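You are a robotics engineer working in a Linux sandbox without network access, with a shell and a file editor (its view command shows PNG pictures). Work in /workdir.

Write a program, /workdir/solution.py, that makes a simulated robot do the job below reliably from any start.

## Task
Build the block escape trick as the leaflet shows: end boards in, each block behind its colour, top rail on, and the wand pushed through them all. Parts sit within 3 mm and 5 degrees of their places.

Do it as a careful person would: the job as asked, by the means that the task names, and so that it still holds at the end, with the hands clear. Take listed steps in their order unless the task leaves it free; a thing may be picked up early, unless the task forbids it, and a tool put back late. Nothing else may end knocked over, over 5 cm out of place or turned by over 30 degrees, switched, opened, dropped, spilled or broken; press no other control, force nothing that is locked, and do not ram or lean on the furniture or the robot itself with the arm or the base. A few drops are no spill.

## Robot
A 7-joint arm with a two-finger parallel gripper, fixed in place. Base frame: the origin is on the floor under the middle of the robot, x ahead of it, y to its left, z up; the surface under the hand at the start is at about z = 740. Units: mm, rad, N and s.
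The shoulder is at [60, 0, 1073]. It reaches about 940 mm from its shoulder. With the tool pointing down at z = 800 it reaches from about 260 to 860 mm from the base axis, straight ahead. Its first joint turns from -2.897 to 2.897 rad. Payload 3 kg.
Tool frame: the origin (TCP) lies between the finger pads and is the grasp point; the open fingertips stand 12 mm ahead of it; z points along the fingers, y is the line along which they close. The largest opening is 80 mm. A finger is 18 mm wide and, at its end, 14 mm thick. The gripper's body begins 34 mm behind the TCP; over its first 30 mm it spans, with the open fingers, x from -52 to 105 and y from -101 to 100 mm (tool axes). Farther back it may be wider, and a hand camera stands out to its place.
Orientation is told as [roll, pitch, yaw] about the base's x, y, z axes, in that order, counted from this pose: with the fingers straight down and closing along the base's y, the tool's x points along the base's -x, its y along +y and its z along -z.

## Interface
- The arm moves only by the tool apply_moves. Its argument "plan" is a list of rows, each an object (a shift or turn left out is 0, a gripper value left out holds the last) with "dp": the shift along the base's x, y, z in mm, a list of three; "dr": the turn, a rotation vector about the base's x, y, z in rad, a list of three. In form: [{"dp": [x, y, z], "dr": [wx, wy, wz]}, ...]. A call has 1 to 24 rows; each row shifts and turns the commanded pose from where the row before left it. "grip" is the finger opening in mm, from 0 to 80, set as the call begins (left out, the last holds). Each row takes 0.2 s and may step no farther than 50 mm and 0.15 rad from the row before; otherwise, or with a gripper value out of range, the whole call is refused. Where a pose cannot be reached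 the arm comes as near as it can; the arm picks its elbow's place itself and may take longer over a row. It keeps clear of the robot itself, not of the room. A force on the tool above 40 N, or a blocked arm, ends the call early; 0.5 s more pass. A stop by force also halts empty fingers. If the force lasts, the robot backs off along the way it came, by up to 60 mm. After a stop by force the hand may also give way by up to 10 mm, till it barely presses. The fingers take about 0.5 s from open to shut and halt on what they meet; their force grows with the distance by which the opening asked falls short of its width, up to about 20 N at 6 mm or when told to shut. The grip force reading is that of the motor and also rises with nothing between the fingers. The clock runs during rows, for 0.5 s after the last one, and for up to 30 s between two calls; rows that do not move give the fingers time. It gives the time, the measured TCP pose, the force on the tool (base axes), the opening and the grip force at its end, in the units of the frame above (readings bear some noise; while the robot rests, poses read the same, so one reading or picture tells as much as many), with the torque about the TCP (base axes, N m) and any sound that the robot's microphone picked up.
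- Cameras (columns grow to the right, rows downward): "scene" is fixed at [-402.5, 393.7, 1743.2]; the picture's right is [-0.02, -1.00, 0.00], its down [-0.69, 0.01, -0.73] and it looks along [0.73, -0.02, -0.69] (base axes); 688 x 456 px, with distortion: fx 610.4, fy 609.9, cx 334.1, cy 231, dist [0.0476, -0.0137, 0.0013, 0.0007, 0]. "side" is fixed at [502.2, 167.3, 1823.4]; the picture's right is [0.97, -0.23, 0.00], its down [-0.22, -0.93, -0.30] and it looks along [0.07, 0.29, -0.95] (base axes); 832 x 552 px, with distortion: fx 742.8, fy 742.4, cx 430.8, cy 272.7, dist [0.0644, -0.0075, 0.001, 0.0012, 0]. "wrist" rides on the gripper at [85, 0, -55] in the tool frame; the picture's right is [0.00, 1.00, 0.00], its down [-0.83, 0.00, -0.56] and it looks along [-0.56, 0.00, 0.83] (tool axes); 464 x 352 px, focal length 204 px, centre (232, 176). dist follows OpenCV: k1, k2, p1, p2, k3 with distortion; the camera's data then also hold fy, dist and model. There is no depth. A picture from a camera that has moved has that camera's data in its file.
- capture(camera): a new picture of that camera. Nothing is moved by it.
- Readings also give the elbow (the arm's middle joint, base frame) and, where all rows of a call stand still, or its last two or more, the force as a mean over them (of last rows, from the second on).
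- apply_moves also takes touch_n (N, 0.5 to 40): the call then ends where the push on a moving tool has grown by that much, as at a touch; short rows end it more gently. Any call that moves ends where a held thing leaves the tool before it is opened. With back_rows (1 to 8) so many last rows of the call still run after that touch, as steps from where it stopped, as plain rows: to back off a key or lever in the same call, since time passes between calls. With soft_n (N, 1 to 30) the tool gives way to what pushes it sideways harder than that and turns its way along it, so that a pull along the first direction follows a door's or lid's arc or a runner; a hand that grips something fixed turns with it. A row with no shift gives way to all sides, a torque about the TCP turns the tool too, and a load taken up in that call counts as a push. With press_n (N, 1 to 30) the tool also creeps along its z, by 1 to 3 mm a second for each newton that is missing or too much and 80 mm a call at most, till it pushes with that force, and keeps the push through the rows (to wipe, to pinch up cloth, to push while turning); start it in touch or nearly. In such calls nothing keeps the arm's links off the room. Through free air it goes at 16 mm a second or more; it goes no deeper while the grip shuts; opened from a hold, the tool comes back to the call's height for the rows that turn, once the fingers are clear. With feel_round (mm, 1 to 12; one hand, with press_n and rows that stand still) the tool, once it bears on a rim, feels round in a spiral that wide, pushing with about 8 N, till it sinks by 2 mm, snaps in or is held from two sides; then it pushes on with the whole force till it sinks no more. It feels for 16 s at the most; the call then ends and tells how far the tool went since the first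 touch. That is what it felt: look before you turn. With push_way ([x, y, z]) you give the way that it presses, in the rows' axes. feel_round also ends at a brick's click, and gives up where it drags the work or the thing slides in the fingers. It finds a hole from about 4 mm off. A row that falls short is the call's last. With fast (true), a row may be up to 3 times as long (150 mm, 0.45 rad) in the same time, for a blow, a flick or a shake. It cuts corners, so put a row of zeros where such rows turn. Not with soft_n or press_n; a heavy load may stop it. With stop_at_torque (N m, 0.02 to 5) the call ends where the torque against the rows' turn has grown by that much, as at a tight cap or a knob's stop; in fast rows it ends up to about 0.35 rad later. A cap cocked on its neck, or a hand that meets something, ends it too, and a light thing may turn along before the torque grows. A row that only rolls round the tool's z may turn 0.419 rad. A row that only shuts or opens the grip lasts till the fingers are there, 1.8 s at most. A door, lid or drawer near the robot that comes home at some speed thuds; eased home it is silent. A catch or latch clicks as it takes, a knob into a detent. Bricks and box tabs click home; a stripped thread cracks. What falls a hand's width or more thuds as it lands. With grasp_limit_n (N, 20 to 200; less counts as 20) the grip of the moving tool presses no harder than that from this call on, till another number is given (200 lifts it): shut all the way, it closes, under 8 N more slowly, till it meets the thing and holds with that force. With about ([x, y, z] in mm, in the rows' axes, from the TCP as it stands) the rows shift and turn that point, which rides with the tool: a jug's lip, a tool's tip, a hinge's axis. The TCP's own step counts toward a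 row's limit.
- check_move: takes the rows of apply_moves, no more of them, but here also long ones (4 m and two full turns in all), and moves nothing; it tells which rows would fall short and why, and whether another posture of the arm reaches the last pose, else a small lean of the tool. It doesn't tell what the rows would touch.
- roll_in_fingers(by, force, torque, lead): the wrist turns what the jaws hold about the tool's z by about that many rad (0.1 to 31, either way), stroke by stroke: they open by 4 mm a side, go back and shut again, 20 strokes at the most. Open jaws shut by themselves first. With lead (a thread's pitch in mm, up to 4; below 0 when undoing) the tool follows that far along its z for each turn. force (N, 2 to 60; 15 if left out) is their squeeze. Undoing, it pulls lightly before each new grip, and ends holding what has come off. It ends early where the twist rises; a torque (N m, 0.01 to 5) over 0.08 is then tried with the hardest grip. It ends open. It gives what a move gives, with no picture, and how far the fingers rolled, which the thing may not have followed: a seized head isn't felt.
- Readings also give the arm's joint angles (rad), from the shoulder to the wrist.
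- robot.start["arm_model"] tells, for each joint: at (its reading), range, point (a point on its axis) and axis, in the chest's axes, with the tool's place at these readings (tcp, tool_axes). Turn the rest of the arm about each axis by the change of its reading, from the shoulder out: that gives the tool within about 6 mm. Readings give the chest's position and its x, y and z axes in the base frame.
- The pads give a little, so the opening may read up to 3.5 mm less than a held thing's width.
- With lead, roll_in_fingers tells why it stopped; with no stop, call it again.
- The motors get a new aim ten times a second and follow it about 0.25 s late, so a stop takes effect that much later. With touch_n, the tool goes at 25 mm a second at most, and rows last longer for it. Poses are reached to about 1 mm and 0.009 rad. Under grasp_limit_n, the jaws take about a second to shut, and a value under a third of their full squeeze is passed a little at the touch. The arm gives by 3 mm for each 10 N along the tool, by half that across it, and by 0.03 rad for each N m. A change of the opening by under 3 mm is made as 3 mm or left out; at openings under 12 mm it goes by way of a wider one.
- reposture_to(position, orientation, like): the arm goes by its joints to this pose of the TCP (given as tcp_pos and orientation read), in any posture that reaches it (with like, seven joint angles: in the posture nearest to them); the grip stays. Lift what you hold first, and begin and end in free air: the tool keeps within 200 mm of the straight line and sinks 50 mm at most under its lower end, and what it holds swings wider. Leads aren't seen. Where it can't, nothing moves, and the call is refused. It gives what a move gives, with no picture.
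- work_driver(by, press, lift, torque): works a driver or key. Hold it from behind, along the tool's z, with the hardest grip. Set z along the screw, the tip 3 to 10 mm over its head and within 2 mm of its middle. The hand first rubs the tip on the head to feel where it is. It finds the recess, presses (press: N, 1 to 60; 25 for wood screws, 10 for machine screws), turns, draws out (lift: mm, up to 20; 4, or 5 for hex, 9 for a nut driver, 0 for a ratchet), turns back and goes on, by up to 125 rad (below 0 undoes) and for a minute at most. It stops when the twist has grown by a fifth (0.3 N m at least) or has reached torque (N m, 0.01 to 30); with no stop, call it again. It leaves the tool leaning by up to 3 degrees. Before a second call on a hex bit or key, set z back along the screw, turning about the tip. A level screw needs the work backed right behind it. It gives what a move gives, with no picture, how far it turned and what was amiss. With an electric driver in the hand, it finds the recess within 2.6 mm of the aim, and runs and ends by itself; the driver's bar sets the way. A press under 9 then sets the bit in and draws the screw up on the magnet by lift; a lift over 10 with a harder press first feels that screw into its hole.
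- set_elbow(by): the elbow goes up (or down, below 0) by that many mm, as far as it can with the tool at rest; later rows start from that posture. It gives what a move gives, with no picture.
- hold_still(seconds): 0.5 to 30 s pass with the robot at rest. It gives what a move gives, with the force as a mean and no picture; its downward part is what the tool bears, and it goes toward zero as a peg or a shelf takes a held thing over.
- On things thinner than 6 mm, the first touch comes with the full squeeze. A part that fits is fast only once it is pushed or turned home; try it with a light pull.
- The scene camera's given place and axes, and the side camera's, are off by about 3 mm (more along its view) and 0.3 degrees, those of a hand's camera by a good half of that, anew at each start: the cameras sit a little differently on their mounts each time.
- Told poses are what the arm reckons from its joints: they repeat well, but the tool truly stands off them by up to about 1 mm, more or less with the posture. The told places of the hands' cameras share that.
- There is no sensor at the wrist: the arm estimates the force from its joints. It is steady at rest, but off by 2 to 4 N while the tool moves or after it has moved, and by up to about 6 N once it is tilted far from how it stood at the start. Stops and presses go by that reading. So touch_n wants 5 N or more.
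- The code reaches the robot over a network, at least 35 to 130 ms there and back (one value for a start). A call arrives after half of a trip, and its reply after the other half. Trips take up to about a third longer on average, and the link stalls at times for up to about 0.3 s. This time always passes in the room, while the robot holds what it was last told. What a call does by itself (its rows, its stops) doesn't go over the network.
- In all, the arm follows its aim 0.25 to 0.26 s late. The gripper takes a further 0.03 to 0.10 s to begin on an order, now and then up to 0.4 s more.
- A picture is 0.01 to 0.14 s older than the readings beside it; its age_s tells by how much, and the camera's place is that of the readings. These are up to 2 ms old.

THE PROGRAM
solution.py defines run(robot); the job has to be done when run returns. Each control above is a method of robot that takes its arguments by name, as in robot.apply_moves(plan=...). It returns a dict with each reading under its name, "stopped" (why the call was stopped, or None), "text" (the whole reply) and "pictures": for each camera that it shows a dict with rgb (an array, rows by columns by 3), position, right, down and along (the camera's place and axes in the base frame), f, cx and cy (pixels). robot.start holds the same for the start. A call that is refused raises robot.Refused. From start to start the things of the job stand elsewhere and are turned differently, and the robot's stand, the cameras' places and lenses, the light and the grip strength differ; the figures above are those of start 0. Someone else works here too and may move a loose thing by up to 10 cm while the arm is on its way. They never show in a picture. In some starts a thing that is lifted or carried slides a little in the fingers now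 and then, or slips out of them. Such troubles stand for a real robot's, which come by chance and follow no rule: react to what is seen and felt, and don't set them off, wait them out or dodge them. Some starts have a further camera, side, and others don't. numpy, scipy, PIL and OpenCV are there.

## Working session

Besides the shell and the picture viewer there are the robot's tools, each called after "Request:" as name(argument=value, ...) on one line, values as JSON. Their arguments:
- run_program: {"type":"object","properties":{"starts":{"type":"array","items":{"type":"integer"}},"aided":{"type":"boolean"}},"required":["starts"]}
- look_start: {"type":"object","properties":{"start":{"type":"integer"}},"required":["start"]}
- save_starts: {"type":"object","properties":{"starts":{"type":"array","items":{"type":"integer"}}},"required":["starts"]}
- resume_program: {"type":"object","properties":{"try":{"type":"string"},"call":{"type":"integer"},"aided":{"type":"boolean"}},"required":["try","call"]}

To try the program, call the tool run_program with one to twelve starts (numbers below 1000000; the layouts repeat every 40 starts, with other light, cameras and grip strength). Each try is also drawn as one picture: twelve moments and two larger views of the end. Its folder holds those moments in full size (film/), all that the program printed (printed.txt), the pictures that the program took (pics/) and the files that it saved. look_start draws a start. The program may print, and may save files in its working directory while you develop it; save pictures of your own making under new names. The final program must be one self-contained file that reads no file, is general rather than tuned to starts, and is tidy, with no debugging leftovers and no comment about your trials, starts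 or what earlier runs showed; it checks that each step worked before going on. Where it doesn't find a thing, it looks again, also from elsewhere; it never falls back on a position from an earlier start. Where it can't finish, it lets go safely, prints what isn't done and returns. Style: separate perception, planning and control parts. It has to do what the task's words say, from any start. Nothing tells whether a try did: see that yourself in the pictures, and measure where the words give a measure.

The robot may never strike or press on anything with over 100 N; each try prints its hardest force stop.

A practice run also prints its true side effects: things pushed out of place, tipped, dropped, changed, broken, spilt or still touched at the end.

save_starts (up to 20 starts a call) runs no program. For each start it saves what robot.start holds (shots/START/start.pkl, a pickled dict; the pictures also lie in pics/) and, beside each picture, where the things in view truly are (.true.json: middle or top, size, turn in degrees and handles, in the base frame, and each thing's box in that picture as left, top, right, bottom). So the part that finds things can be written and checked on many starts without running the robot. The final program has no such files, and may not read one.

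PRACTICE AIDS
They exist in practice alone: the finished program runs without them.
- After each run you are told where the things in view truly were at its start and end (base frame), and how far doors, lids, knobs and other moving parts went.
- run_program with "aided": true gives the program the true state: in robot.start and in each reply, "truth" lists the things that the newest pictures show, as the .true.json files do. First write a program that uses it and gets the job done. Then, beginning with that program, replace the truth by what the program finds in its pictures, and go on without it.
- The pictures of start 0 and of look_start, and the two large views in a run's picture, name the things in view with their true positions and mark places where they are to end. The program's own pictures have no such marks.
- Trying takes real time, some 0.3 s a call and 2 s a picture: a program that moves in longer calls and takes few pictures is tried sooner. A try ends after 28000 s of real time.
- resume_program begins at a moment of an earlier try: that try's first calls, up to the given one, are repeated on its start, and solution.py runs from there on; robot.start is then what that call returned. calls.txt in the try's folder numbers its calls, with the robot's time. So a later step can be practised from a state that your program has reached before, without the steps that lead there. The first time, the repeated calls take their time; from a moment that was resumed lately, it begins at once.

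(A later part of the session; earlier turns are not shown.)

View /workdir/v/m.png

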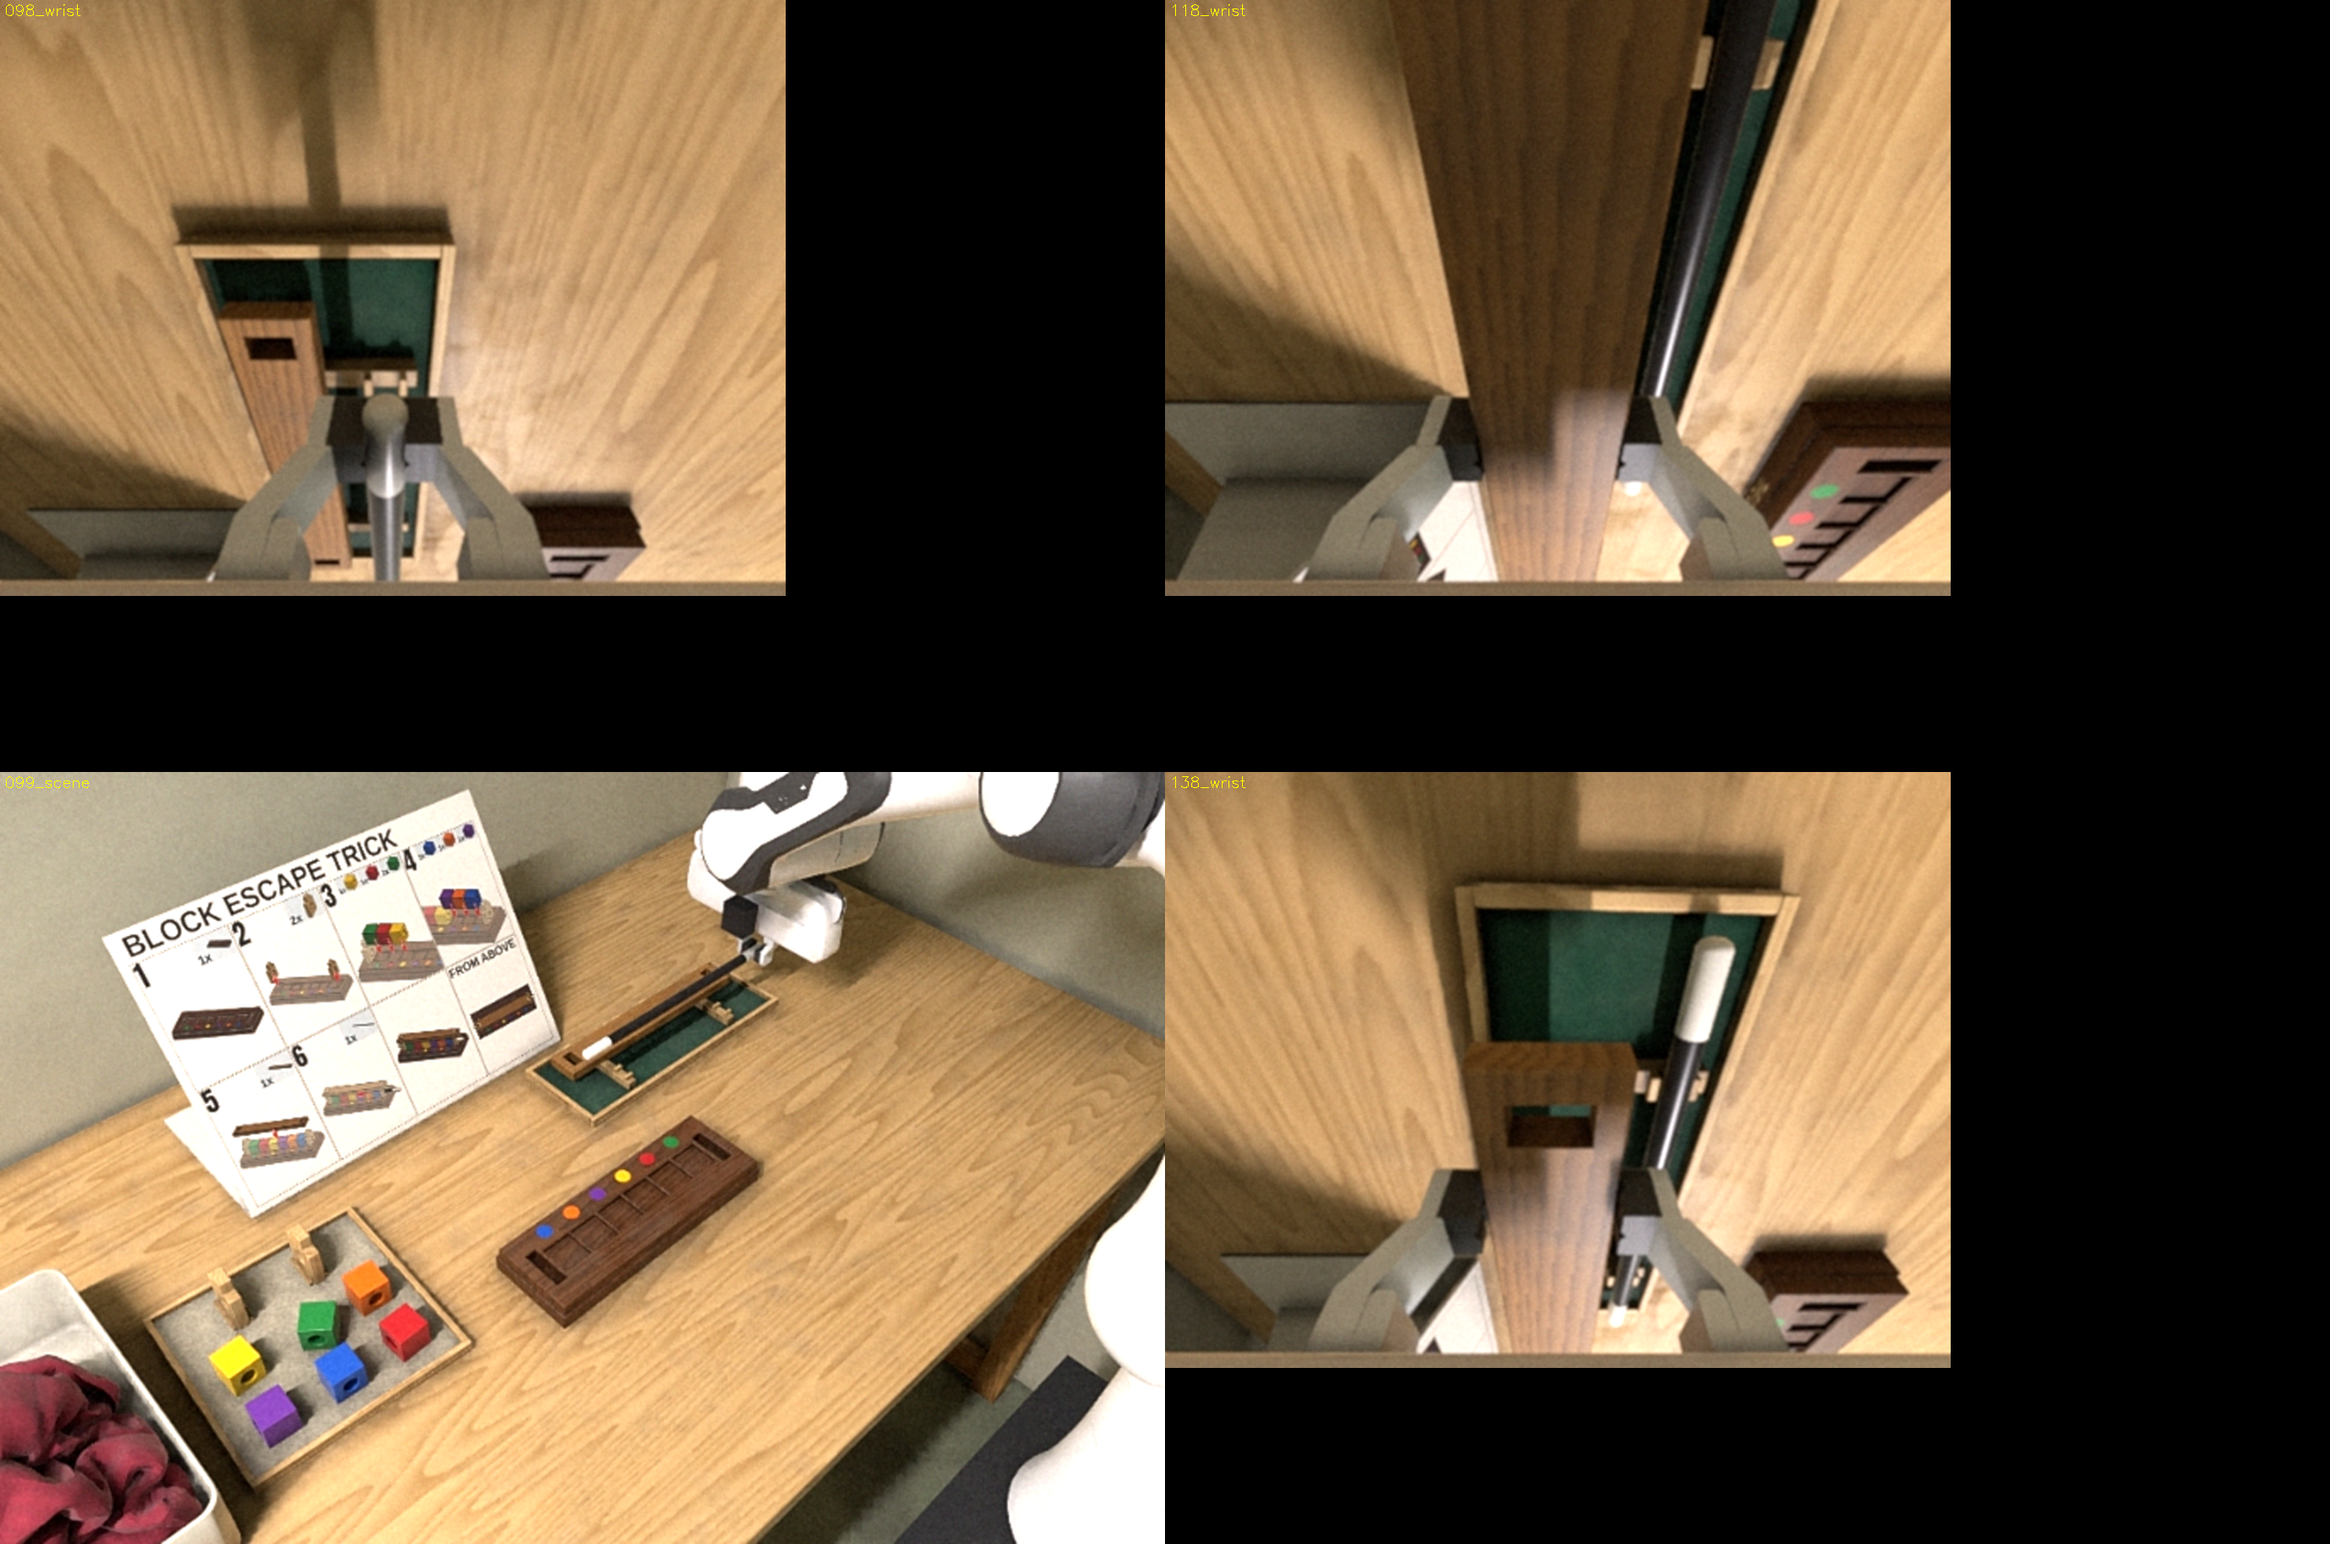

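```bash
cd /workdir
mkdir -p src; cat > build.sh <<'E'
#!/bin/bash
cd /workdir
python3 - "$@" <<'P'
import sys, glob
parts=[open(f).read().strip('\n') for f in sorted(glob.glob('src/*.py'))]
open('dev/sol.py','w').write('\n\n\n'.join(parts)+'\n')
parts+=[open(f).read().strip('\n') for f in sys.argv[1:]]
open('solution.py','w').write('\n\n\n'.join(parts)+'\n')
P
python3 -m py_compile solution.py
E
chmod +x build.sh
cat > src/10_geometry.py <<'E'
"""Builds the block escape trick: end boards, blocks, top rail, wand.

Geometry    poses, boxes, and the shapes of the parts and of the hand
Perception  finds things in pictures and fits their shapes to the edges seen
Planning    chooses grasps, places, viewpoints and paths that are clear and within reach
Control     moves the arm, and runs and checks the steps of the job

Lengths are in mm, angles in rad; a pose is a 4 x 4 matrix in the base frame.
"""
import itertools
import time

import cv2
import numpy as np
from scipy.spatial.transform import Rotation


# ======================================================================================
# Geometry
# ======================================================================================

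X, Y, Z = np.eye(3)
DEG = np.pi / 180
TABLE = 740.0


def unit(v):
    return v / np.maximum(np.linalg.norm(v, axis=-1, keepdims=True), 1e-9)


def wrap(angle, period=2 * np.pi):
    return (angle + period / 2) % period - period / 2


def shift(x=0.0, y=0.0, z=0.0):
    pose = np.eye(4)
    pose[:3, 3] = x, y, z
    return pose


def turn(rotation_vector):
    pose = np.eye(4)
    pose[:3, :3] = cv2.Rodrigues(np.asarray(rotation_vector, float))[0]
    return pose


def upright(x, y, z, yaw):
    return shift(x, y, z) @ turn(Z * yaw)


def frame(x_axis, y_axis, z_axis, origin):
    pose = np.eye(4)
    pose[:3] = np.column_stack([x_axis, y_axis, z_axis, origin])
    return pose


def inverse(pose):
    return np.linalg.inv(pose)


def carry(pose, points):
    return np.asarray(points, float) @ pose[:3, :3].T + pose[:3, 3]


def yaw_of(pose):
    return np.arctan2(pose[1, 0], pose[0, 0])


def difference(start, end):
    """The shift and the rotation vector, in base axes, that lead from one pose to another."""
    return end[:3, 3] - start[:3, 3], Rotation.from_matrix(end[:3, :3] @ start[:3, :3].T).as_rotvec()


def displaced(pose, move, spin):
    """The pose, shifted and turned about its own origin."""
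    result = turn(spin) @ pose
    result[:3, 3] = pose[:3, 3] + move
    return result


def apart(a, b):
    """The distance and the angle between two poses."""
    move, spin = difference(a, b)
    return np.linalg.norm(move), np.linalg.norm(spin)


class Boxes:
    """A set of oriented boxes."""

    def __init__(self, poses=(), halves=()):
        self.poses = np.reshape(poses, (-1, 4, 4)).astype(float)
        self.halves = np.reshape(halves, (-1, 3)).astype(float)

    @staticmethod
    def spanning(*spans):
        """Boxes given as (x0, x1, y0, y1, z0, z1)."""
        spans = np.reshape(spans, (-1, 3, 2))
        return Boxes([shift(*s.mean(1)) for s in spans], np.ptp(spans, axis=2) / 2)

    def __add__(self, other):
        return Boxes(np.concatenate([self.poses, other.poses]), np.concatenate([self.halves, other.halves]))

    def at(self, pose):
        return Boxes(pose @ self.poses, self.halves)

    def grown(self, margin):
        return Boxes(self.poses, np.maximum(self.halves + margin, 0.01))

    def corners(self):
        signs = np.array(list(itertools.product((-1, 1), repeat=3)))
        local = signs * self.halves[:, None]
        return (local @ self.poses[:, :3, :3].transpose(0, 2, 1) + self.poses[:, None, :3, 3]).reshape(-1, 3)

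    def hide(self, points, eye):
        """Which of the points cannot be seen from the eye."""
        axes, centres = self.poses[:, :3, :3], self.poses[:, None, :3, 3]
        origin, ray = (points - centres) @ axes, (eye - points) @ axes
        ray[np.abs(ray) < 1e-9] = 1e-9
        a, b = (-self.halves[:, None] - origin) / ray, (self.halves[:, None] - origin) / ray
        enter, leave = np.minimum(a, b).max(2), np.maximum(a, b).min(2)
        return ((enter < leave) & (leave > 0) & (enter < 1)).any(0)

    def clearance(self, poses, others, far=30.0):
        """For these boxes at each of the poses, the gap to the others, up to far (separating axes)."""
        mine = np.reshape(poses, (-1, 1, 4, 4)) @ self.poses
        result = np.full(len(mine), far)
        offset = np.einsum('kji,nmkj->nmki', others.poses[:, :3, :3],
                           mine[:, :, None, :3, 3] - others.poses[:, :3, 3], optimize=True)
        outside = np.linalg.norm(np.maximum(np.abs(offset) - others.halves, 0), axis=-1)
        n, m, k = np.nonzero(outside - np.linalg.norm(self.halves, axis=1)[:, None] < far)
        if len(n):
            own = mine[n, m, :3, :3].transpose(0, 2, 1) @ others.poses[k, :3, :3]
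            fixed = np.broadcast_to(np.eye(3), own.shape)
            axes = np.concatenate([own, fixed, unit(np.cross(own[:, :, None], fixed[:, None])).reshape(-1, 9, 3)], 1)
            gaps = (np.abs(axes @ offset[n, m, k][..., None]) - np.abs(axes) @ others.halves[k][..., None]
                    - np.abs(axes @ own.transpose(0, 2, 1)) @ self.halves[m][..., None])[..., 0]
            gaps[np.linalg.norm(axes, axis=2) < 0.5] = -np.inf
            np.minimum.at(result, n, gaps.max(1))
        return result


# The hand, in the tool frame.
TOOL_DOWN = np.diag([-1.0, 1.0, -1.0, 1.0])
CAMERA_TILT = np.arcsin(0.563)
CAMERA_MOUNT = frame(Y, [-np.cos(CAMERA_TILT), 0, -np.sin(CAMERA_TILT)],
                     [-np.sin(CAMERA_TILT), 0, np.cos(CAMERA_TILT)], [85, 0, -55])
PALM = Boxes.spanning((-28, 28, -101, 101, -100, -36))
HAND_BODY = (PALM + Boxes.spanning((-52, 0, -40, 40, -100, -44), (28, 80, -15, 15, -110, -66),
                                   (-55, 55, -55, 55, -290, -100))
             + Boxes.spanning((-22, 22, -14, 14, -34, -5)).at(CAMERA_MOUNT))
MAX_GAP = 80.0


def fingers(gap):
    g = gap / 2
    one = Boxes.spanning((-9, 9, g, g + 14, -9, 12), (-10.5, 10.5, g + 2, g + 20, -19, -9),
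                         (-10.5, 10.5, g + 5, g + 27, -36, -19))
    return one + one.at(turn(Z * np.pi))


def tool_pose(position, yaw, pitch=0.0, roll=0.0):
    """A pose of the tool; a pitch above 0 raises the camera's side."""
    return shift(*position) @ turn(Z * yaw) @ turn(Y * pitch) @ turn(X * roll) @ TOOL_DOWN
E
cat > dev/collect.py <<'E'
import pickle
SH=np.array([60.,0,1073])
def meas(r): return tool_pose(r['tcp_pos'],*r['orientation'][::-1])
def run(robot):
    st={'aim':meas(robot.start)}; log=[]
    def go(poses):
        rows=[]
        for P in poses:
            d,w=difference(st['aim'],P); n=int(max(np.linalg.norm(d)/48,np.linalg.norm(w)/0.145))+1
            rows+=[{'dp':(d/n).tolist(),'dr':(w/n).tolist()}]*n; st['aim']=P
        while rows:
            r=robot.apply_moves(plan=rows[:24]); rows=rows[24:]
            if r['stopped'] or 'out of reach' in r['text']:
                print('SHORT',r['stopped'],[l for l in r['text'].split('\n') if 'reach' in l]); st['aim']=meas(r); break
        st['r']=r
    def snap(tag,cam='wrist'):
        c=robot.capture(camera=cam); log.append(dict(tag=tag,cam=cam,pic=c['pictures'][cam],truth=c['truth'],tool=meas(st['r']),gap=st['r']['finger_gap']))
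    def campose(p,yaw,pitch):
        T=tool_pose([0,0,0],yaw,pitch); T[:3,3]=np.array(p)-(T@CAMERA_MOUNT)[:3,3]; return T
    s=robot.start['pictures']['scene']; c=s['position']+s['along']*(TABLE-s['position'][2])/s['along'][2]
    az0=np.arctan2(c[1],c[0])
    a=st['aim'].copy(); a[2,3]=1075; go([a])
    azs=np.arctan2(a[1,3],a[0,3])
    first=True
    for k in (-1.5,-0.5,0.5,1.5):
        az=az0+(k*27+8)*DEG
        P=campose([650*np.cos(az),650*np.sin(az),1170],az+90*DEG,CAMERA_TILT)
        if first: go([tool_pose([500*np.cos((az+azs)/2),500*np.sin((az+azs)/2),1075],(az+90*DEG)/2)]); first=False
        go([P]); snap('survey')
    snap('survey','scene')
    T={}
    for l in log+[robot.start]:
        for t in l['truth']: T.setdefault(t['name'],t)
    for name,h in (('green block',210),('end board',150),('yellow block',130),('weighted plinth',170),('black wand',190)):
        p=np.array(T[name]['centre']); az=np.arctan2(p[1],p[0]); r=min(np.hypot(*p[:2])-45,690)
        P=campose([r*np.cos(az),r*np.sin(az),p[2]+h],az,8*DEG)
        up=st['aim'].copy(); up[2,3]=max(up[2,3],950); hi=P.copy(); hi[2,3]=max(P[2,3],950)
        go([up,hi,P]); snap(name)
    snap('end','scene')
    pickle.dump(dict(log=log,start=robot.start),open('log.pkl','wb'))
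E
./build.sh dev/collect.py
```

```text
(no output)
```

Request:
run_program(starts=[40,41,42,43,44,46,47,48,49,51,54,62], aided=true)

```text
start 40: the program ran to its end; ended at 26 s after 22 calls; force stops 0; side effects: none; picture: runs/008_start40/film.png
truly, at the start (base frame, mm): weighted plinth middle [506.0, 374.0, 755.0], turned -124.0 degrees; green block middle [420.0, 612.0, 762.0], turned -54.0 degrees; red block middle [415.0, 520.0, 762.0], turned -43.0 degrees; yellow block middle [377.0, 662.0, 762.0], turned -133.0 degrees; purple block middle [328.0, 619.0, 762.0], turned -49.0 degrees; orange block middle [463.0, 562.0, 762.0], turned 41.0 degrees; blue block middle [372.0, 570.0, 762.0], turned 41.0 degrees; end board middle [444.0, 686.0, 774.0], turned -49.0 degrees; end board middle [497.0, 626.0, 774.0], turned -49.0 degrees; top rail middle [871.0, 320.0, 762.0], turned -45.0 degrees; black wand middle [836.0, 284.0, 762.0], turned -45.0 degrees
truly, at the end (base frame, mm): weighted plinth middle [506.0, 374.0, 755.0], turned -124.0 degrees; green block middle [420.0, 612.0, 762.0], turned -54.0 degrees; red block middle [415.0, 520.0, 762.0], turned -43.0 degrees; yellow block middle [377.0, 662.0, 762.0], turned -133.0 degrees; purple block middle [328.0, 619.0, 762.0], turned -49.0 degrees; orange block middle [463.0, 562.0, 762.0], turned 41.0 degrees; blue block middle [372.0, 570.0, 762.0], turned 41.0 degrees; end board middle [444.0, 686.0, 774.0], turned -49.0 degrees; end board middle [497.0, 626.0, 774.0], turned -49.0 degrees; top rail middle [871.0, 320.0, 762.0], turned -45.0 degrees; black wand middle [836.0, 284.0, 762.0], turned -45.0 degrees; wand tray middle [856.0, 304.0, 751.0], turned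 -45.0 degrees; block escape leaflet middle [775.0, 633.0, 873.0], turned -45.0 degrees

start 41: the program ran to its end; ended at 24 s after 22 calls; force stops 0; side effects: none; picture: runs/008_start41/film.png
truly, at the start (base frame, mm): weighted plinth middle [539.0, -74.0, 755.0], turned 69.0 degrees; green block middle [608.0, 323.0, 762.0], turned -103.0 degrees; red block middle [535.0, 267.0, 762.0], turned -92.0 degrees; yellow block middle [618.0, 388.0, 762.0], turned 178.0 degrees; purple block middle [554.0, 397.0, 762.0], turned -98.0 degrees; orange block middle [599.0, 257.0, 762.0], turned -8.0 degrees; blue block middle [558.0, 317.0, 762.0], turned -91.0 degrees; end board middle [680.0, 353.0, 774.0], turned -98.0 degrees; end board middle [669.0, 273.0, 774.0], turned -98.0 degrees; top rail middle [742.0, -240.0, 762.0], turned -90.0 degrees; black wand middle [692.0, -240.0, 762.0], turned -90.0 degrees
truly, at the end (base frame, mm): weighted plinth middle [539.0, -74.0, 755.0], turned 69.0 degrees; green block middle [608.0, 323.0, 762.0], turned -103.0 degrees; red block middle [535.0, 267.0, 762.0], turned -92.0 degrees; yellow block middle [618.0, 388.0, 762.0], turned 178.0 degrees; purple block middle [554.0, 397.0, 762.0], turned -98.0 degrees; orange block middle [599.0, 257.0, 762.0], turned -8.0 degrees; blue block middle [558.0, 317.0, 762.0], turned -91.0 degrees; end board middle [680.0, 353.0, 774.0], turned -98.0 degrees; end board middle [669.0, 273.0, 774.0], turned -98.0 degrees; top rail middle [742.0, -240.0, 762.0], turned -90.0 degrees; black wand middle [692.0, -240.0, 762.0], turned -90.0 degrees; wand tray middle [720.0, -240.0, 751.0], turned -90.0 degrees; block escape leaflet middle [899.0,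 113.0, 873.0], turned -89.0 degrees

start 42: the program ran to its end; ended at 25 s after 22 calls; force stops 0; side effects: none; picture: runs/008_start42/film.png
truly, at the start (base frame, mm): weighted plinth middle [518.0, -148.0, 755.0], turned -100.0 degrees; green block middle [638.0, 208.0, 762.0], turned -32.0 degrees; red block middle [547.0, 155.0, 762.0], turned -92.0 degrees; yellow block middle [628.0, 277.0, 762.0], turned 178.0 degrees; purple block middle [565.0, 286.0, 762.0], turned -98.0 degrees; orange block middle [611.0, 146.0, 762.0], turned -8.0 degrees; blue block middle [546.0, 231.0, 762.0], turned 84.0 degrees; end board middle [691.0, 242.0, 774.0], turned -98.0 degrees; end board middle [681.0, 163.0, 774.0], turned -98.0 degrees; top rail middle [740.0, -315.0, 762.0], turned -92.0 degrees; black wand middle [690.0, -313.0, 762.0], turned -92.0 degrees
truly, at the end (base frame, mm): weighted plinth middle [518.0, -148.0, 755.0], turned -100.0 degrees; green block middle [638.0, 208.0, 762.0], turned -32.0 degrees; red block middle [547.0, 155.0, 762.0], turned -92.0 degrees; yellow block middle [628.0, 277.0, 762.0], turned 178.0 degrees; purple block middle [565.0, 286.0, 762.0], turned -98.0 degrees; orange block middle [611.0, 146.0, 762.0], turned -8.0 degrees; blue block middle [546.0, 231.0, 762.0], turned 84.0 degrees; end board middle [691.0, 242.0, 774.0], turned -98.0 degrees; end board middle [681.0, 163.0, 774.0], turned -98.0 degrees; top rail middle [740.0, -315.0, 762.0], turned -92.0 degrees; black wand middle [690.0, -313.0, 762.0], turned -92.0 degrees; wand tray middle [718.0, -314.0, 751.0], turned -92.0 degrees; block escape leaflet middle [895.0, -20.0, 873.0], turned -90.0 degrees

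start 43: the program ran to its end; ended at 28 s after 22 calls; force stops 0; side effects: none; picture: runs/008_start43/film.png
truly, at the start (base frame, mm): weighted plinth middle [523.0, 428.0, 755.0], turned 28.0 degrees; green block middle [344.0, 622.0, 762.0], turned -55.0 degrees; red block middle [336.0, 530.0, 762.0], turned -44.0 degrees; yellow block middle [301.0, 673.0, 762.0], turned -134.0 degrees; purple block middle [252.0, 632.0, 762.0], turned -50.0 degrees; orange block middle [386.0, 571.0, 762.0], turned 40.0 degrees; blue block middle [294.0, 581.0, 762.0], turned 40.0 degrees; end board middle [370.0, 695.0, 774.0], turned -50.0 degrees; end board middle [421.0, 634.0, 774.0], turned -50.0 degrees; top rail middle [800.0, 320.0, 762.0], turned -45.0 degrees; black wand middle [765.0, 284.0, 762.0], turned -45.0 degrees; block tray middle [345.0, 623.0, 746.0], turned -50.0 degrees
truly, at the end (base frame, mm): weighted plinth middle [523.0, 428.0, 755.0], turned 28.0 degrees; green block middle [344.0, 622.0, 762.0], turned -55.0 degrees; red block middle [336.0, 530.0, 762.0], turned -44.0 degrees; yellow block middle [301.0, 673.0, 762.0], turned -134.0 degrees; purple block middle [252.0, 632.0, 762.0], turned -50.0 degrees; orange block middle [386.0, 571.0, 762.0], turned 40.0 degrees; blue block middle [294.0, 581.0, 762.0], turned 40.0 degrees; end board middle [370.0, 695.0, 774.0], turned -50.0 degrees; end board middle [421.0, 634.0, 774.0], turned -50.0 degrees; top rail middle [800.0, 320.0, 762.0], turned -45.0 degrees; black wand middle [765.0, 284.0, 762.0], turned -45.0 degrees; wand tray middle [785.0, 304.0, 751.0], turned -45.0 degrees; block escape leaflet middle [689.0, 649.0, 873.0], turned -47.0 degrees

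start 44: the program ran to its end; ended at 27 s after 22 calls; force stops 0; side effects: none; picture: runs/008_start44/film.png
truly, at the start (base frame, mm): weighted plinth middle [384.0, 420.0, 755.0], turned 17.0 degrees; green block middle [274.0, 664.0, 762.0], turned -54.0 degrees; red block middle [269.0, 572.0, 762.0], turned -43.0 degrees; yellow block middle [231.0, 714.0, 762.0], turned -133.0 degrees; purple block middle [182.0, 672.0, 762.0], turned -49.0 degrees; orange block middle [318.0, 615.0, 762.0], turned 41.0 degrees; blue block middle [226.0, 622.0, 762.0], turned 41.0 degrees; end board middle [298.0, 738.0, 774.0], turned -49.0 degrees; end board middle [351.0, 678.0, 774.0], turned -49.0 degrees; top rail middle [758.0, 353.0, 762.0], turned -46.0 degrees; black wand middle [722.0, 318.0, 762.0], turned -46.0 degrees; block tray middle [276.0, 665.0, 746.0], turned -49.0 degrees; red t-shirt middle [119.0, 863.0, 790.0], its own corners (two of the hem, then the upper outer ends) [[158.0, 763.0, 746.0], [148.0, 798.0, 745.0], [215.0, 823.0, 774.0], [205.0, 813.0, 748.0]], the middle of its top edge [93.0, 919.0, 823.0], 12% lying open; washing basket middle [120.0, 870.0, 782.0], turned -135.0 degrees
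truly, at the end (base frame, mm): weighted plinth middle [384.0, 420.0, 755.0], turned 17.0 degrees; green block middle [274.0, 664.0, 762.0], turned -54.0 degrees; red block middle [269.0, 572.0, 762.0], turned -43.0 degrees; yellow block middle [231.0, 714.0, 762.0], turned -133.0 degrees; purple block middle [182.0, 672.0, 762.0], turned -49.0 degrees; orange block middle [318.0, 615.0, 762.0], turned 41.0 degrees; blue block middle [226.0, 622.0, 762.0], turned 41.0 degrees; end board middle [298.0, 738.0, 774.0], turned -49.0 degrees; end board middle [351.0, 678.0, 774.0], turned -49.0 degrees; top rail middle [758.0, 353.0, 762.0], turned -46.0 degrees; black wand middle [722.0, 318.0, 762.0], turned -46.0 degrees; wand tray middle [742.0, 337.0, 751.0], turned -46.0 degrees; block escape leaflet middle [647.0, 689.0, 873.0], turned -45.0 degrees

start 46: the program ran to its end; ended at 26 s after 22 calls; force stops 0; side effects: none; picture: runs/008_start46/film.png
truly, at the start (base frame, mm): weighted plinth middle [482.0, 355.0, 755.0], turned 153.0 degrees; green block middle [261.0, 710.0, 762.0], turned -41.0 degrees; red block middle [278.0, 619.0, 762.0], turned -30.0 degrees; yellow block middle [208.0, 748.0, 762.0], turned -120.0 degrees; purple block middle [171.0, 696.0, 762.0], turned -36.0 degrees; orange block middle [301.0, 668.0, 762.0], turned -28.0 degrees; blue block middle [224.0, 658.0, 762.0], turned 54.0 degrees; end board middle [268.0, 788.0, 774.0], turned -36.0 degrees; end board middle [333.0, 741.0, 774.0], turned -36.0 degrees; top rail middle [713.0, 406.0, 762.0], turned -44.0 degrees; black wand middle [678.0, 370.0, 762.0], turned -44.0 degrees; block tray middle [263.0, 712.0, 746.0], turned -36.0 degrees
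truly, at the end (base frame, mm): weighted plinth middle [482.0, 355.0, 755.0], turned 153.0 degrees; green block middle [261.0, 710.0, 762.0], turned -41.0 degrees; red block middle [278.0, 619.0, 762.0], turned -30.0 degrees; yellow block middle [208.0, 748.0, 762.0], turned -120.0 degrees; purple block middle [171.0, 696.0, 762.0], turned -36.0 degrees; orange block middle [301.0, 668.0, 762.0], turned -28.0 degrees; blue block middle [224.0, 658.0, 762.0], turned 54.0 degrees; end board middle [268.0, 788.0, 774.0], turned -36.0 degrees; end board middle [333.0, 741.0, 774.0], turned -36.0 degrees; top rail middle [713.0, 406.0, 762.0], turned -44.0 degrees; black wand middle [678.0, 370.0, 762.0], turned -44.0 degrees; wand tray middle [698.0, 390.0, 751.0], turned -44.0 degrees; block escape leaflet middle [611.0, 725.0, 873.0], turned -45.0 degrees

start 47: the program ran to its end; ended at 26 s after 22 calls; force stops 0; side effects: none; picture: runs/008_start47/film.png
truly, at the start (base frame, mm): weighted plinth middle [564.0, -174.0, 755.0], turned 82.0 degrees; green block middle [648.0, 218.0, 762.0], turned -95.0 degrees; red block middle [584.0, 152.0, 762.0], turned -84.0 degrees; yellow block middle [648.0, 284.0, 762.0], turned -174.0 degrees; purple block middle [584.0, 284.0, 762.0], turned -90.0 degrees; orange block middle [648.0, 152.0, 762.0], turned 0.0 degrees; blue block middle [566.0, 226.0, 762.0], turned 176.0 degrees; end board middle [715.0, 257.0, 774.0], turned -90.0 degrees; end board middle [715.0, 177.0, 774.0], turned -90.0 degrees; top rail middle [742.0, -340.0, 762.0], turned -90.0 degrees; black wand middle [692.0, -340.0, 762.0], turned -90.0 degrees
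truly, at the end (base frame, mm): weighted plinth middle [564.0, -174.0, 755.0], turned 82.0 degrees; green block middle [648.0, 218.0, 762.0], turned -95.0 degrees; red block middle [584.0, 152.0, 762.0], turned -84.0 degrees; yellow block middle [648.0, 284.0, 762.0], turned -174.0 degrees; purple block middle [584.0, 284.0, 762.0], turned -90.0 degrees; orange block middle [648.0, 152.0, 762.0], turned 0.0 degrees; blue block middle [566.0, 226.0, 762.0], turned 176.0 degrees; end board middle [715.0, 257.0, 774.0], turned -90.0 degrees; end board middle [715.0, 177.0, 774.0], turned -90.0 degrees; top rail middle [742.0, -340.0, 762.0], turned -90.0 degrees; black wand middle [692.0, -340.0, 762.0], turned -90.0 degrees; wand tray middle [720.0, -340.0, 751.0], turned -90.0 degrees; block escape leaflet middle [896.0, 26.0, 873.0], turned -89.0 degrees

start 48: the program ran to its end; ended at 26 s after 22 calls; force stops 0; side effects: none; picture: runs/008_start48/film.png
truly, at the start (base frame, mm): weighted plinth middle [603.0, -119.0, 755.0], turned -164.0 degrees; green block middle [604.0, 166.0, 762.0], turned -99.0 degrees; red block middle [536.0, 104.0, 762.0], turned -88.0 degrees; yellow block middle [609.0, 232.0, 762.0], turned -178.0 degrees; purple block middle [545.0, 236.0, 762.0], turned -94.0 degrees; orange block middle [599.0, 100.0, 762.0], turned -4.0 degrees; blue block middle [555.0, 189.0, 762.0], turned 178.0 degrees; end board middle [674.0, 201.0, 774.0], turned -94.0 degrees; end board middle [668.0, 121.0, 774.0], turned -94.0 degrees; top rail middle [742.0, -390.0, 762.0], turned -90.0 degrees; black wand middle [692.0, -390.0, 762.0], turned -90.0 degrees; block tray middle [606.0, 166.0, 746.0], turned -94.0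 degrees; red t-shirt middle [644.0, 426.0, 790.0], its own corners (two of the hem, then the upper outer ends) [[601.0, 328.0, 746.0], [619.0, 360.0, 745.0], [684.0, 330.0, 774.0], [669.0, 330.0, 748.0]], the middle of its top edge [666.0, 484.0, 823.0], 12% lying open
truly, at the end (base frame, mm): weighted plinth middle [603.0, -119.0, 755.0], turned -164.0 degrees; green block middle [604.0, 166.0, 762.0], turned -99.0 degrees; red block middle [536.0, 104.0, 762.0], turned -88.0 degrees; yellow block middle [609.0, 232.0, 762.0], turned -178.0 degrees; purple block middle [545.0, 236.0, 762.0], turned -94.0 degrees; orange block middle [599.0, 100.0, 762.0], turned -4.0 degrees; blue block middle [555.0, 189.0, 762.0], turned 178.0 degrees; end board middle [674.0, 201.0, 774.0], turned -94.0 degrees; end board middle [668.0, 121.0, 774.0], turned -94.0 degrees; top rail middle [742.0, -390.0, 762.0], turned -90.0 degrees; black wand middle [692.0, -390.0, 762.0], turned -90.0 degrees; wand tray middle [720.0, -390.0, 751.0], turned -90.0 degrees; block escape leaflet middle [895.0, -70.0, 873.0], turned -90.0 degrees

start 49: the program ran to its end; ended at 25 s after 22 calls; force stops 0; side effects: none; picture: runs/008_start49/film.png
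truly, at the start (base frame, mm): weighted plinth middle [444.0, 411.0, 755.0], turned -47.0 degrees; green block middle [219.0, 727.0, 762.0], turned -45.0 degrees; red block middle [228.0, 635.0, 762.0], turned -34.0 degrees; yellow block middle [169.0, 769.0, 762.0], turned -124.0 degrees; purple block middle [127.0, 720.0, 762.0], turned -40.0 degrees; orange block middle [266.0, 666.0, 762.0], turned 44.0 degrees; blue block middle [178.0, 678.0, 762.0], turned 50.0 degrees; end board middle [232.0, 804.0, 774.0], turned -40.0 degrees; end board middle [293.0, 752.0, 774.0], turned -40.0 degrees; top rail middle [699.0, 427.0, 762.0], turned -44.0 degrees; black wand middle [664.0, 391.0, 762.0], turned -44.0 degrees; wand tray middle [684.0, 411.0, 751.0], turned -44.0 degrees
truly, at the end (base frame, mm): weighted plinth middle [444.0, 411.0, 755.0], turned -47.0 degrees; green block middle [219.0, 727.0, 762.0], turned -45.0 degrees; red block middle [228.0, 635.0, 762.0], turned -34.0 degrees; yellow block middle [169.0, 769.0, 762.0], turned -124.0 degrees; purple block middle [127.0, 720.0, 762.0], turned -40.0 degrees; orange block middle [266.0, 666.0, 762.0], turned 44.0 degrees; blue block middle [178.0, 678.0, 762.0], turned 50.0 degrees; end board middle [232.0, 804.0, 774.0], turned -40.0 degrees; end board middle [293.0, 752.0, 774.0], turned -40.0 degrees; top rail middle [699.0, 427.0, 762.0], turned -44.0 degrees; black wand middle [664.0, 391.0, 762.0], turned -44.0 degrees; wand tray middle [684.0, 411.0, 751.0], turned -44.0 degrees; block escape leaflet middle [589.0, 751.0, 873.0], turned -45.0 degrees

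start 51: the program ran to its end; ended at 26 s after 22 calls; force stops 0; side effects: none; picture: runs/008_start51/film.png
truly, at the start (base frame, mm): weighted plinth middle [501.0, 457.0, 755.0], turned -39.0 degrees; green block middle [266.0, 758.0, 762.0], turned -31.0 degrees; red block middle [297.0, 671.0, 762.0], turned -20.0 degrees; yellow block middle [207.0, 787.0, 762.0], turned -110.0 degrees; purple block middle [180.0, 746.0, 762.0], turned 162.0 degrees; orange block middle [315.0, 743.0, 762.0], turned -113.0 degrees; blue block middle [238.0, 700.0, 762.0], turned 64.0 degrees; end board middle [260.0, 836.0, 774.0], turned -26.0 degrees; end board middle [332.0, 800.0, 774.0], turned -26.0 degrees; top rail middle [717.0, 468.0, 762.0], turned -45.0 degrees; black wand middle [682.0, 432.0, 762.0], turned -45.0 degrees
truly, at the end (base frame, mm): weighted plinth middle [501.0, 457.0, 755.0], turned -39.0 degrees; green block middle [266.0, 758.0, 762.0], turned -31.0 degrees; red block middle [297.0, 671.0, 762.0], turned -20.0 degrees; yellow block middle [207.0, 787.0, 762.0], turned -110.0 degrees; purple block middle [180.0, 746.0, 762.0], turned 162.0 degrees; orange block middle [315.0, 743.0, 762.0], turned -113.0 degrees; blue block middle [238.0, 700.0, 762.0], turned 64.0 degrees; end board middle [260.0, 836.0, 774.0], turned -26.0 degrees; end board middle [332.0, 800.0, 774.0], turned -26.0 degrees; top rail middle [717.0, 468.0, 762.0], turned -45.0 degrees; black wand middle [682.0, 432.0, 762.0], turned -45.0 degrees; wand tray middle [701.0, 452.0, 751.0], turned -45.0 degrees; block escape leaflet middle [606.0, 803.0, 873.0], turned -46.0 degrees

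start 54: the program ran to its end; ended at 26 s after 22 calls; force stops 0; side effects: none; picture: runs/008_start54/film.png
truly, at the start (base frame, mm): weighted plinth middle [564.0, -81.0, 755.0], turned 5.0 degrees; green block middle [628.0, 173.0, 762.0], turned -99.0 degrees; red block middle [560.0, 111.0, 762.0], turned -88.0 degrees; yellow block middle [632.0, 239.0, 762.0], turned -178.0 degrees; purple block middle [568.0, 243.0, 762.0], turned -94.0 degrees; orange block middle [624.0, 107.0, 762.0], turned -4.0 degrees; blue block middle [564.0, 177.0, 762.0], turned -4.0 degrees; end board middle [697.0, 209.0, 774.0], turned -94.0 degrees; end board middle [692.0, 129.0, 774.0], turned -94.0 degrees; top rail middle [742.0, -390.0, 762.0], turned -90.0 degrees; black wand middle [692.0, -390.0, 762.0], turned -90.0 degrees
truly, at the end (base frame, mm): weighted plinth middle [564.0, -81.0, 755.0], turned 5.0 degrees; green block middle [628.0, 173.0, 762.0], turned -99.0 degrees; red block middle [560.0, 111.0, 762.0], turned -88.0 degrees; yellow block middle [632.0, 239.0, 762.0], turned -178.0 degrees; purple block middle [568.0, 243.0, 762.0], turned -94.0 degrees; orange block middle [624.0, 107.0, 762.0], turned -4.0 degrees; blue block middle [564.0, 177.0, 762.0], turned -4.0 degrees; end board middle [697.0, 209.0, 774.0], turned -94.0 degrees; end board middle [692.0, 129.0, 774.0], turned -94.0 degrees; top rail middle [742.0, -390.0, 762.0], turned -90.0 degrees; black wand middle [692.0, -390.0, 762.0], turned -90.0 degrees; wand tray middle [720.0, -390.0, 751.0], turned -90.0 degrees; block escape leaflet middle [897.0, -95.0, 873.0], turned -90.0 degrees

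start 62: the program ran to its end; ended at 25 s after 22 calls; force stops 0; side effects: none; picture: runs/008_start62/film.png
truly, at the start (base frame, mm): weighted plinth middle [620.0, 297.0, 755.0], turned -36.0 degrees; green block middle [396.0, 638.0, 762.0], turned -54.0 degrees; red block middle [391.0, 546.0, 762.0], turned -43.0 degrees; yellow block middle [352.0, 687.0, 762.0], turned -133.0 degrees; purple block middle [311.0, 642.0, 762.0], turned 86.0 degrees; orange block middle [439.0, 588.0, 762.0], turned 41.0 degrees; blue block middle [348.0, 595.0, 762.0], turned 41.0 degrees; end board middle [419.0, 712.0, 774.0], turned -49.0 degrees; end board middle [472.0, 652.0, 774.0], turned -49.0 degrees; top rail middle [889.0, 292.0, 762.0], turned -48.0 degrees; black wand middle [852.0, 259.0, 762.0], turned -48.0 degrees
truly, at the end (base frame, mm): weighted plinth middle [620.0, 297.0, 755.0], turned -36.0 degrees; green block middle [396.0, 638.0, 762.0], turned -54.0 degrees; red block middle [391.0, 546.0, 762.0], turned -43.0 degrees; yellow block middle [352.0, 687.0, 762.0], turned -133.0 degrees; purple block middle [311.0, 642.0, 762.0], turned 86.0 degrees; orange block middle [439.0, 588.0, 762.0], turned 41.0 degrees; blue block middle [348.0, 595.0, 762.0], turned 41.0 degrees; end board middle [419.0, 712.0, 774.0], turned -49.0 degrees; end board middle [472.0, 652.0, 774.0], turned -49.0 degrees; top rail middle [889.0, 292.0, 762.0], turned -48.0 degrees; black wand middle [852.0, 259.0, 762.0], turned -48.0 degrees; wand tray middle [872.0, 278.0, 751.0], turned -48.0 degrees
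```

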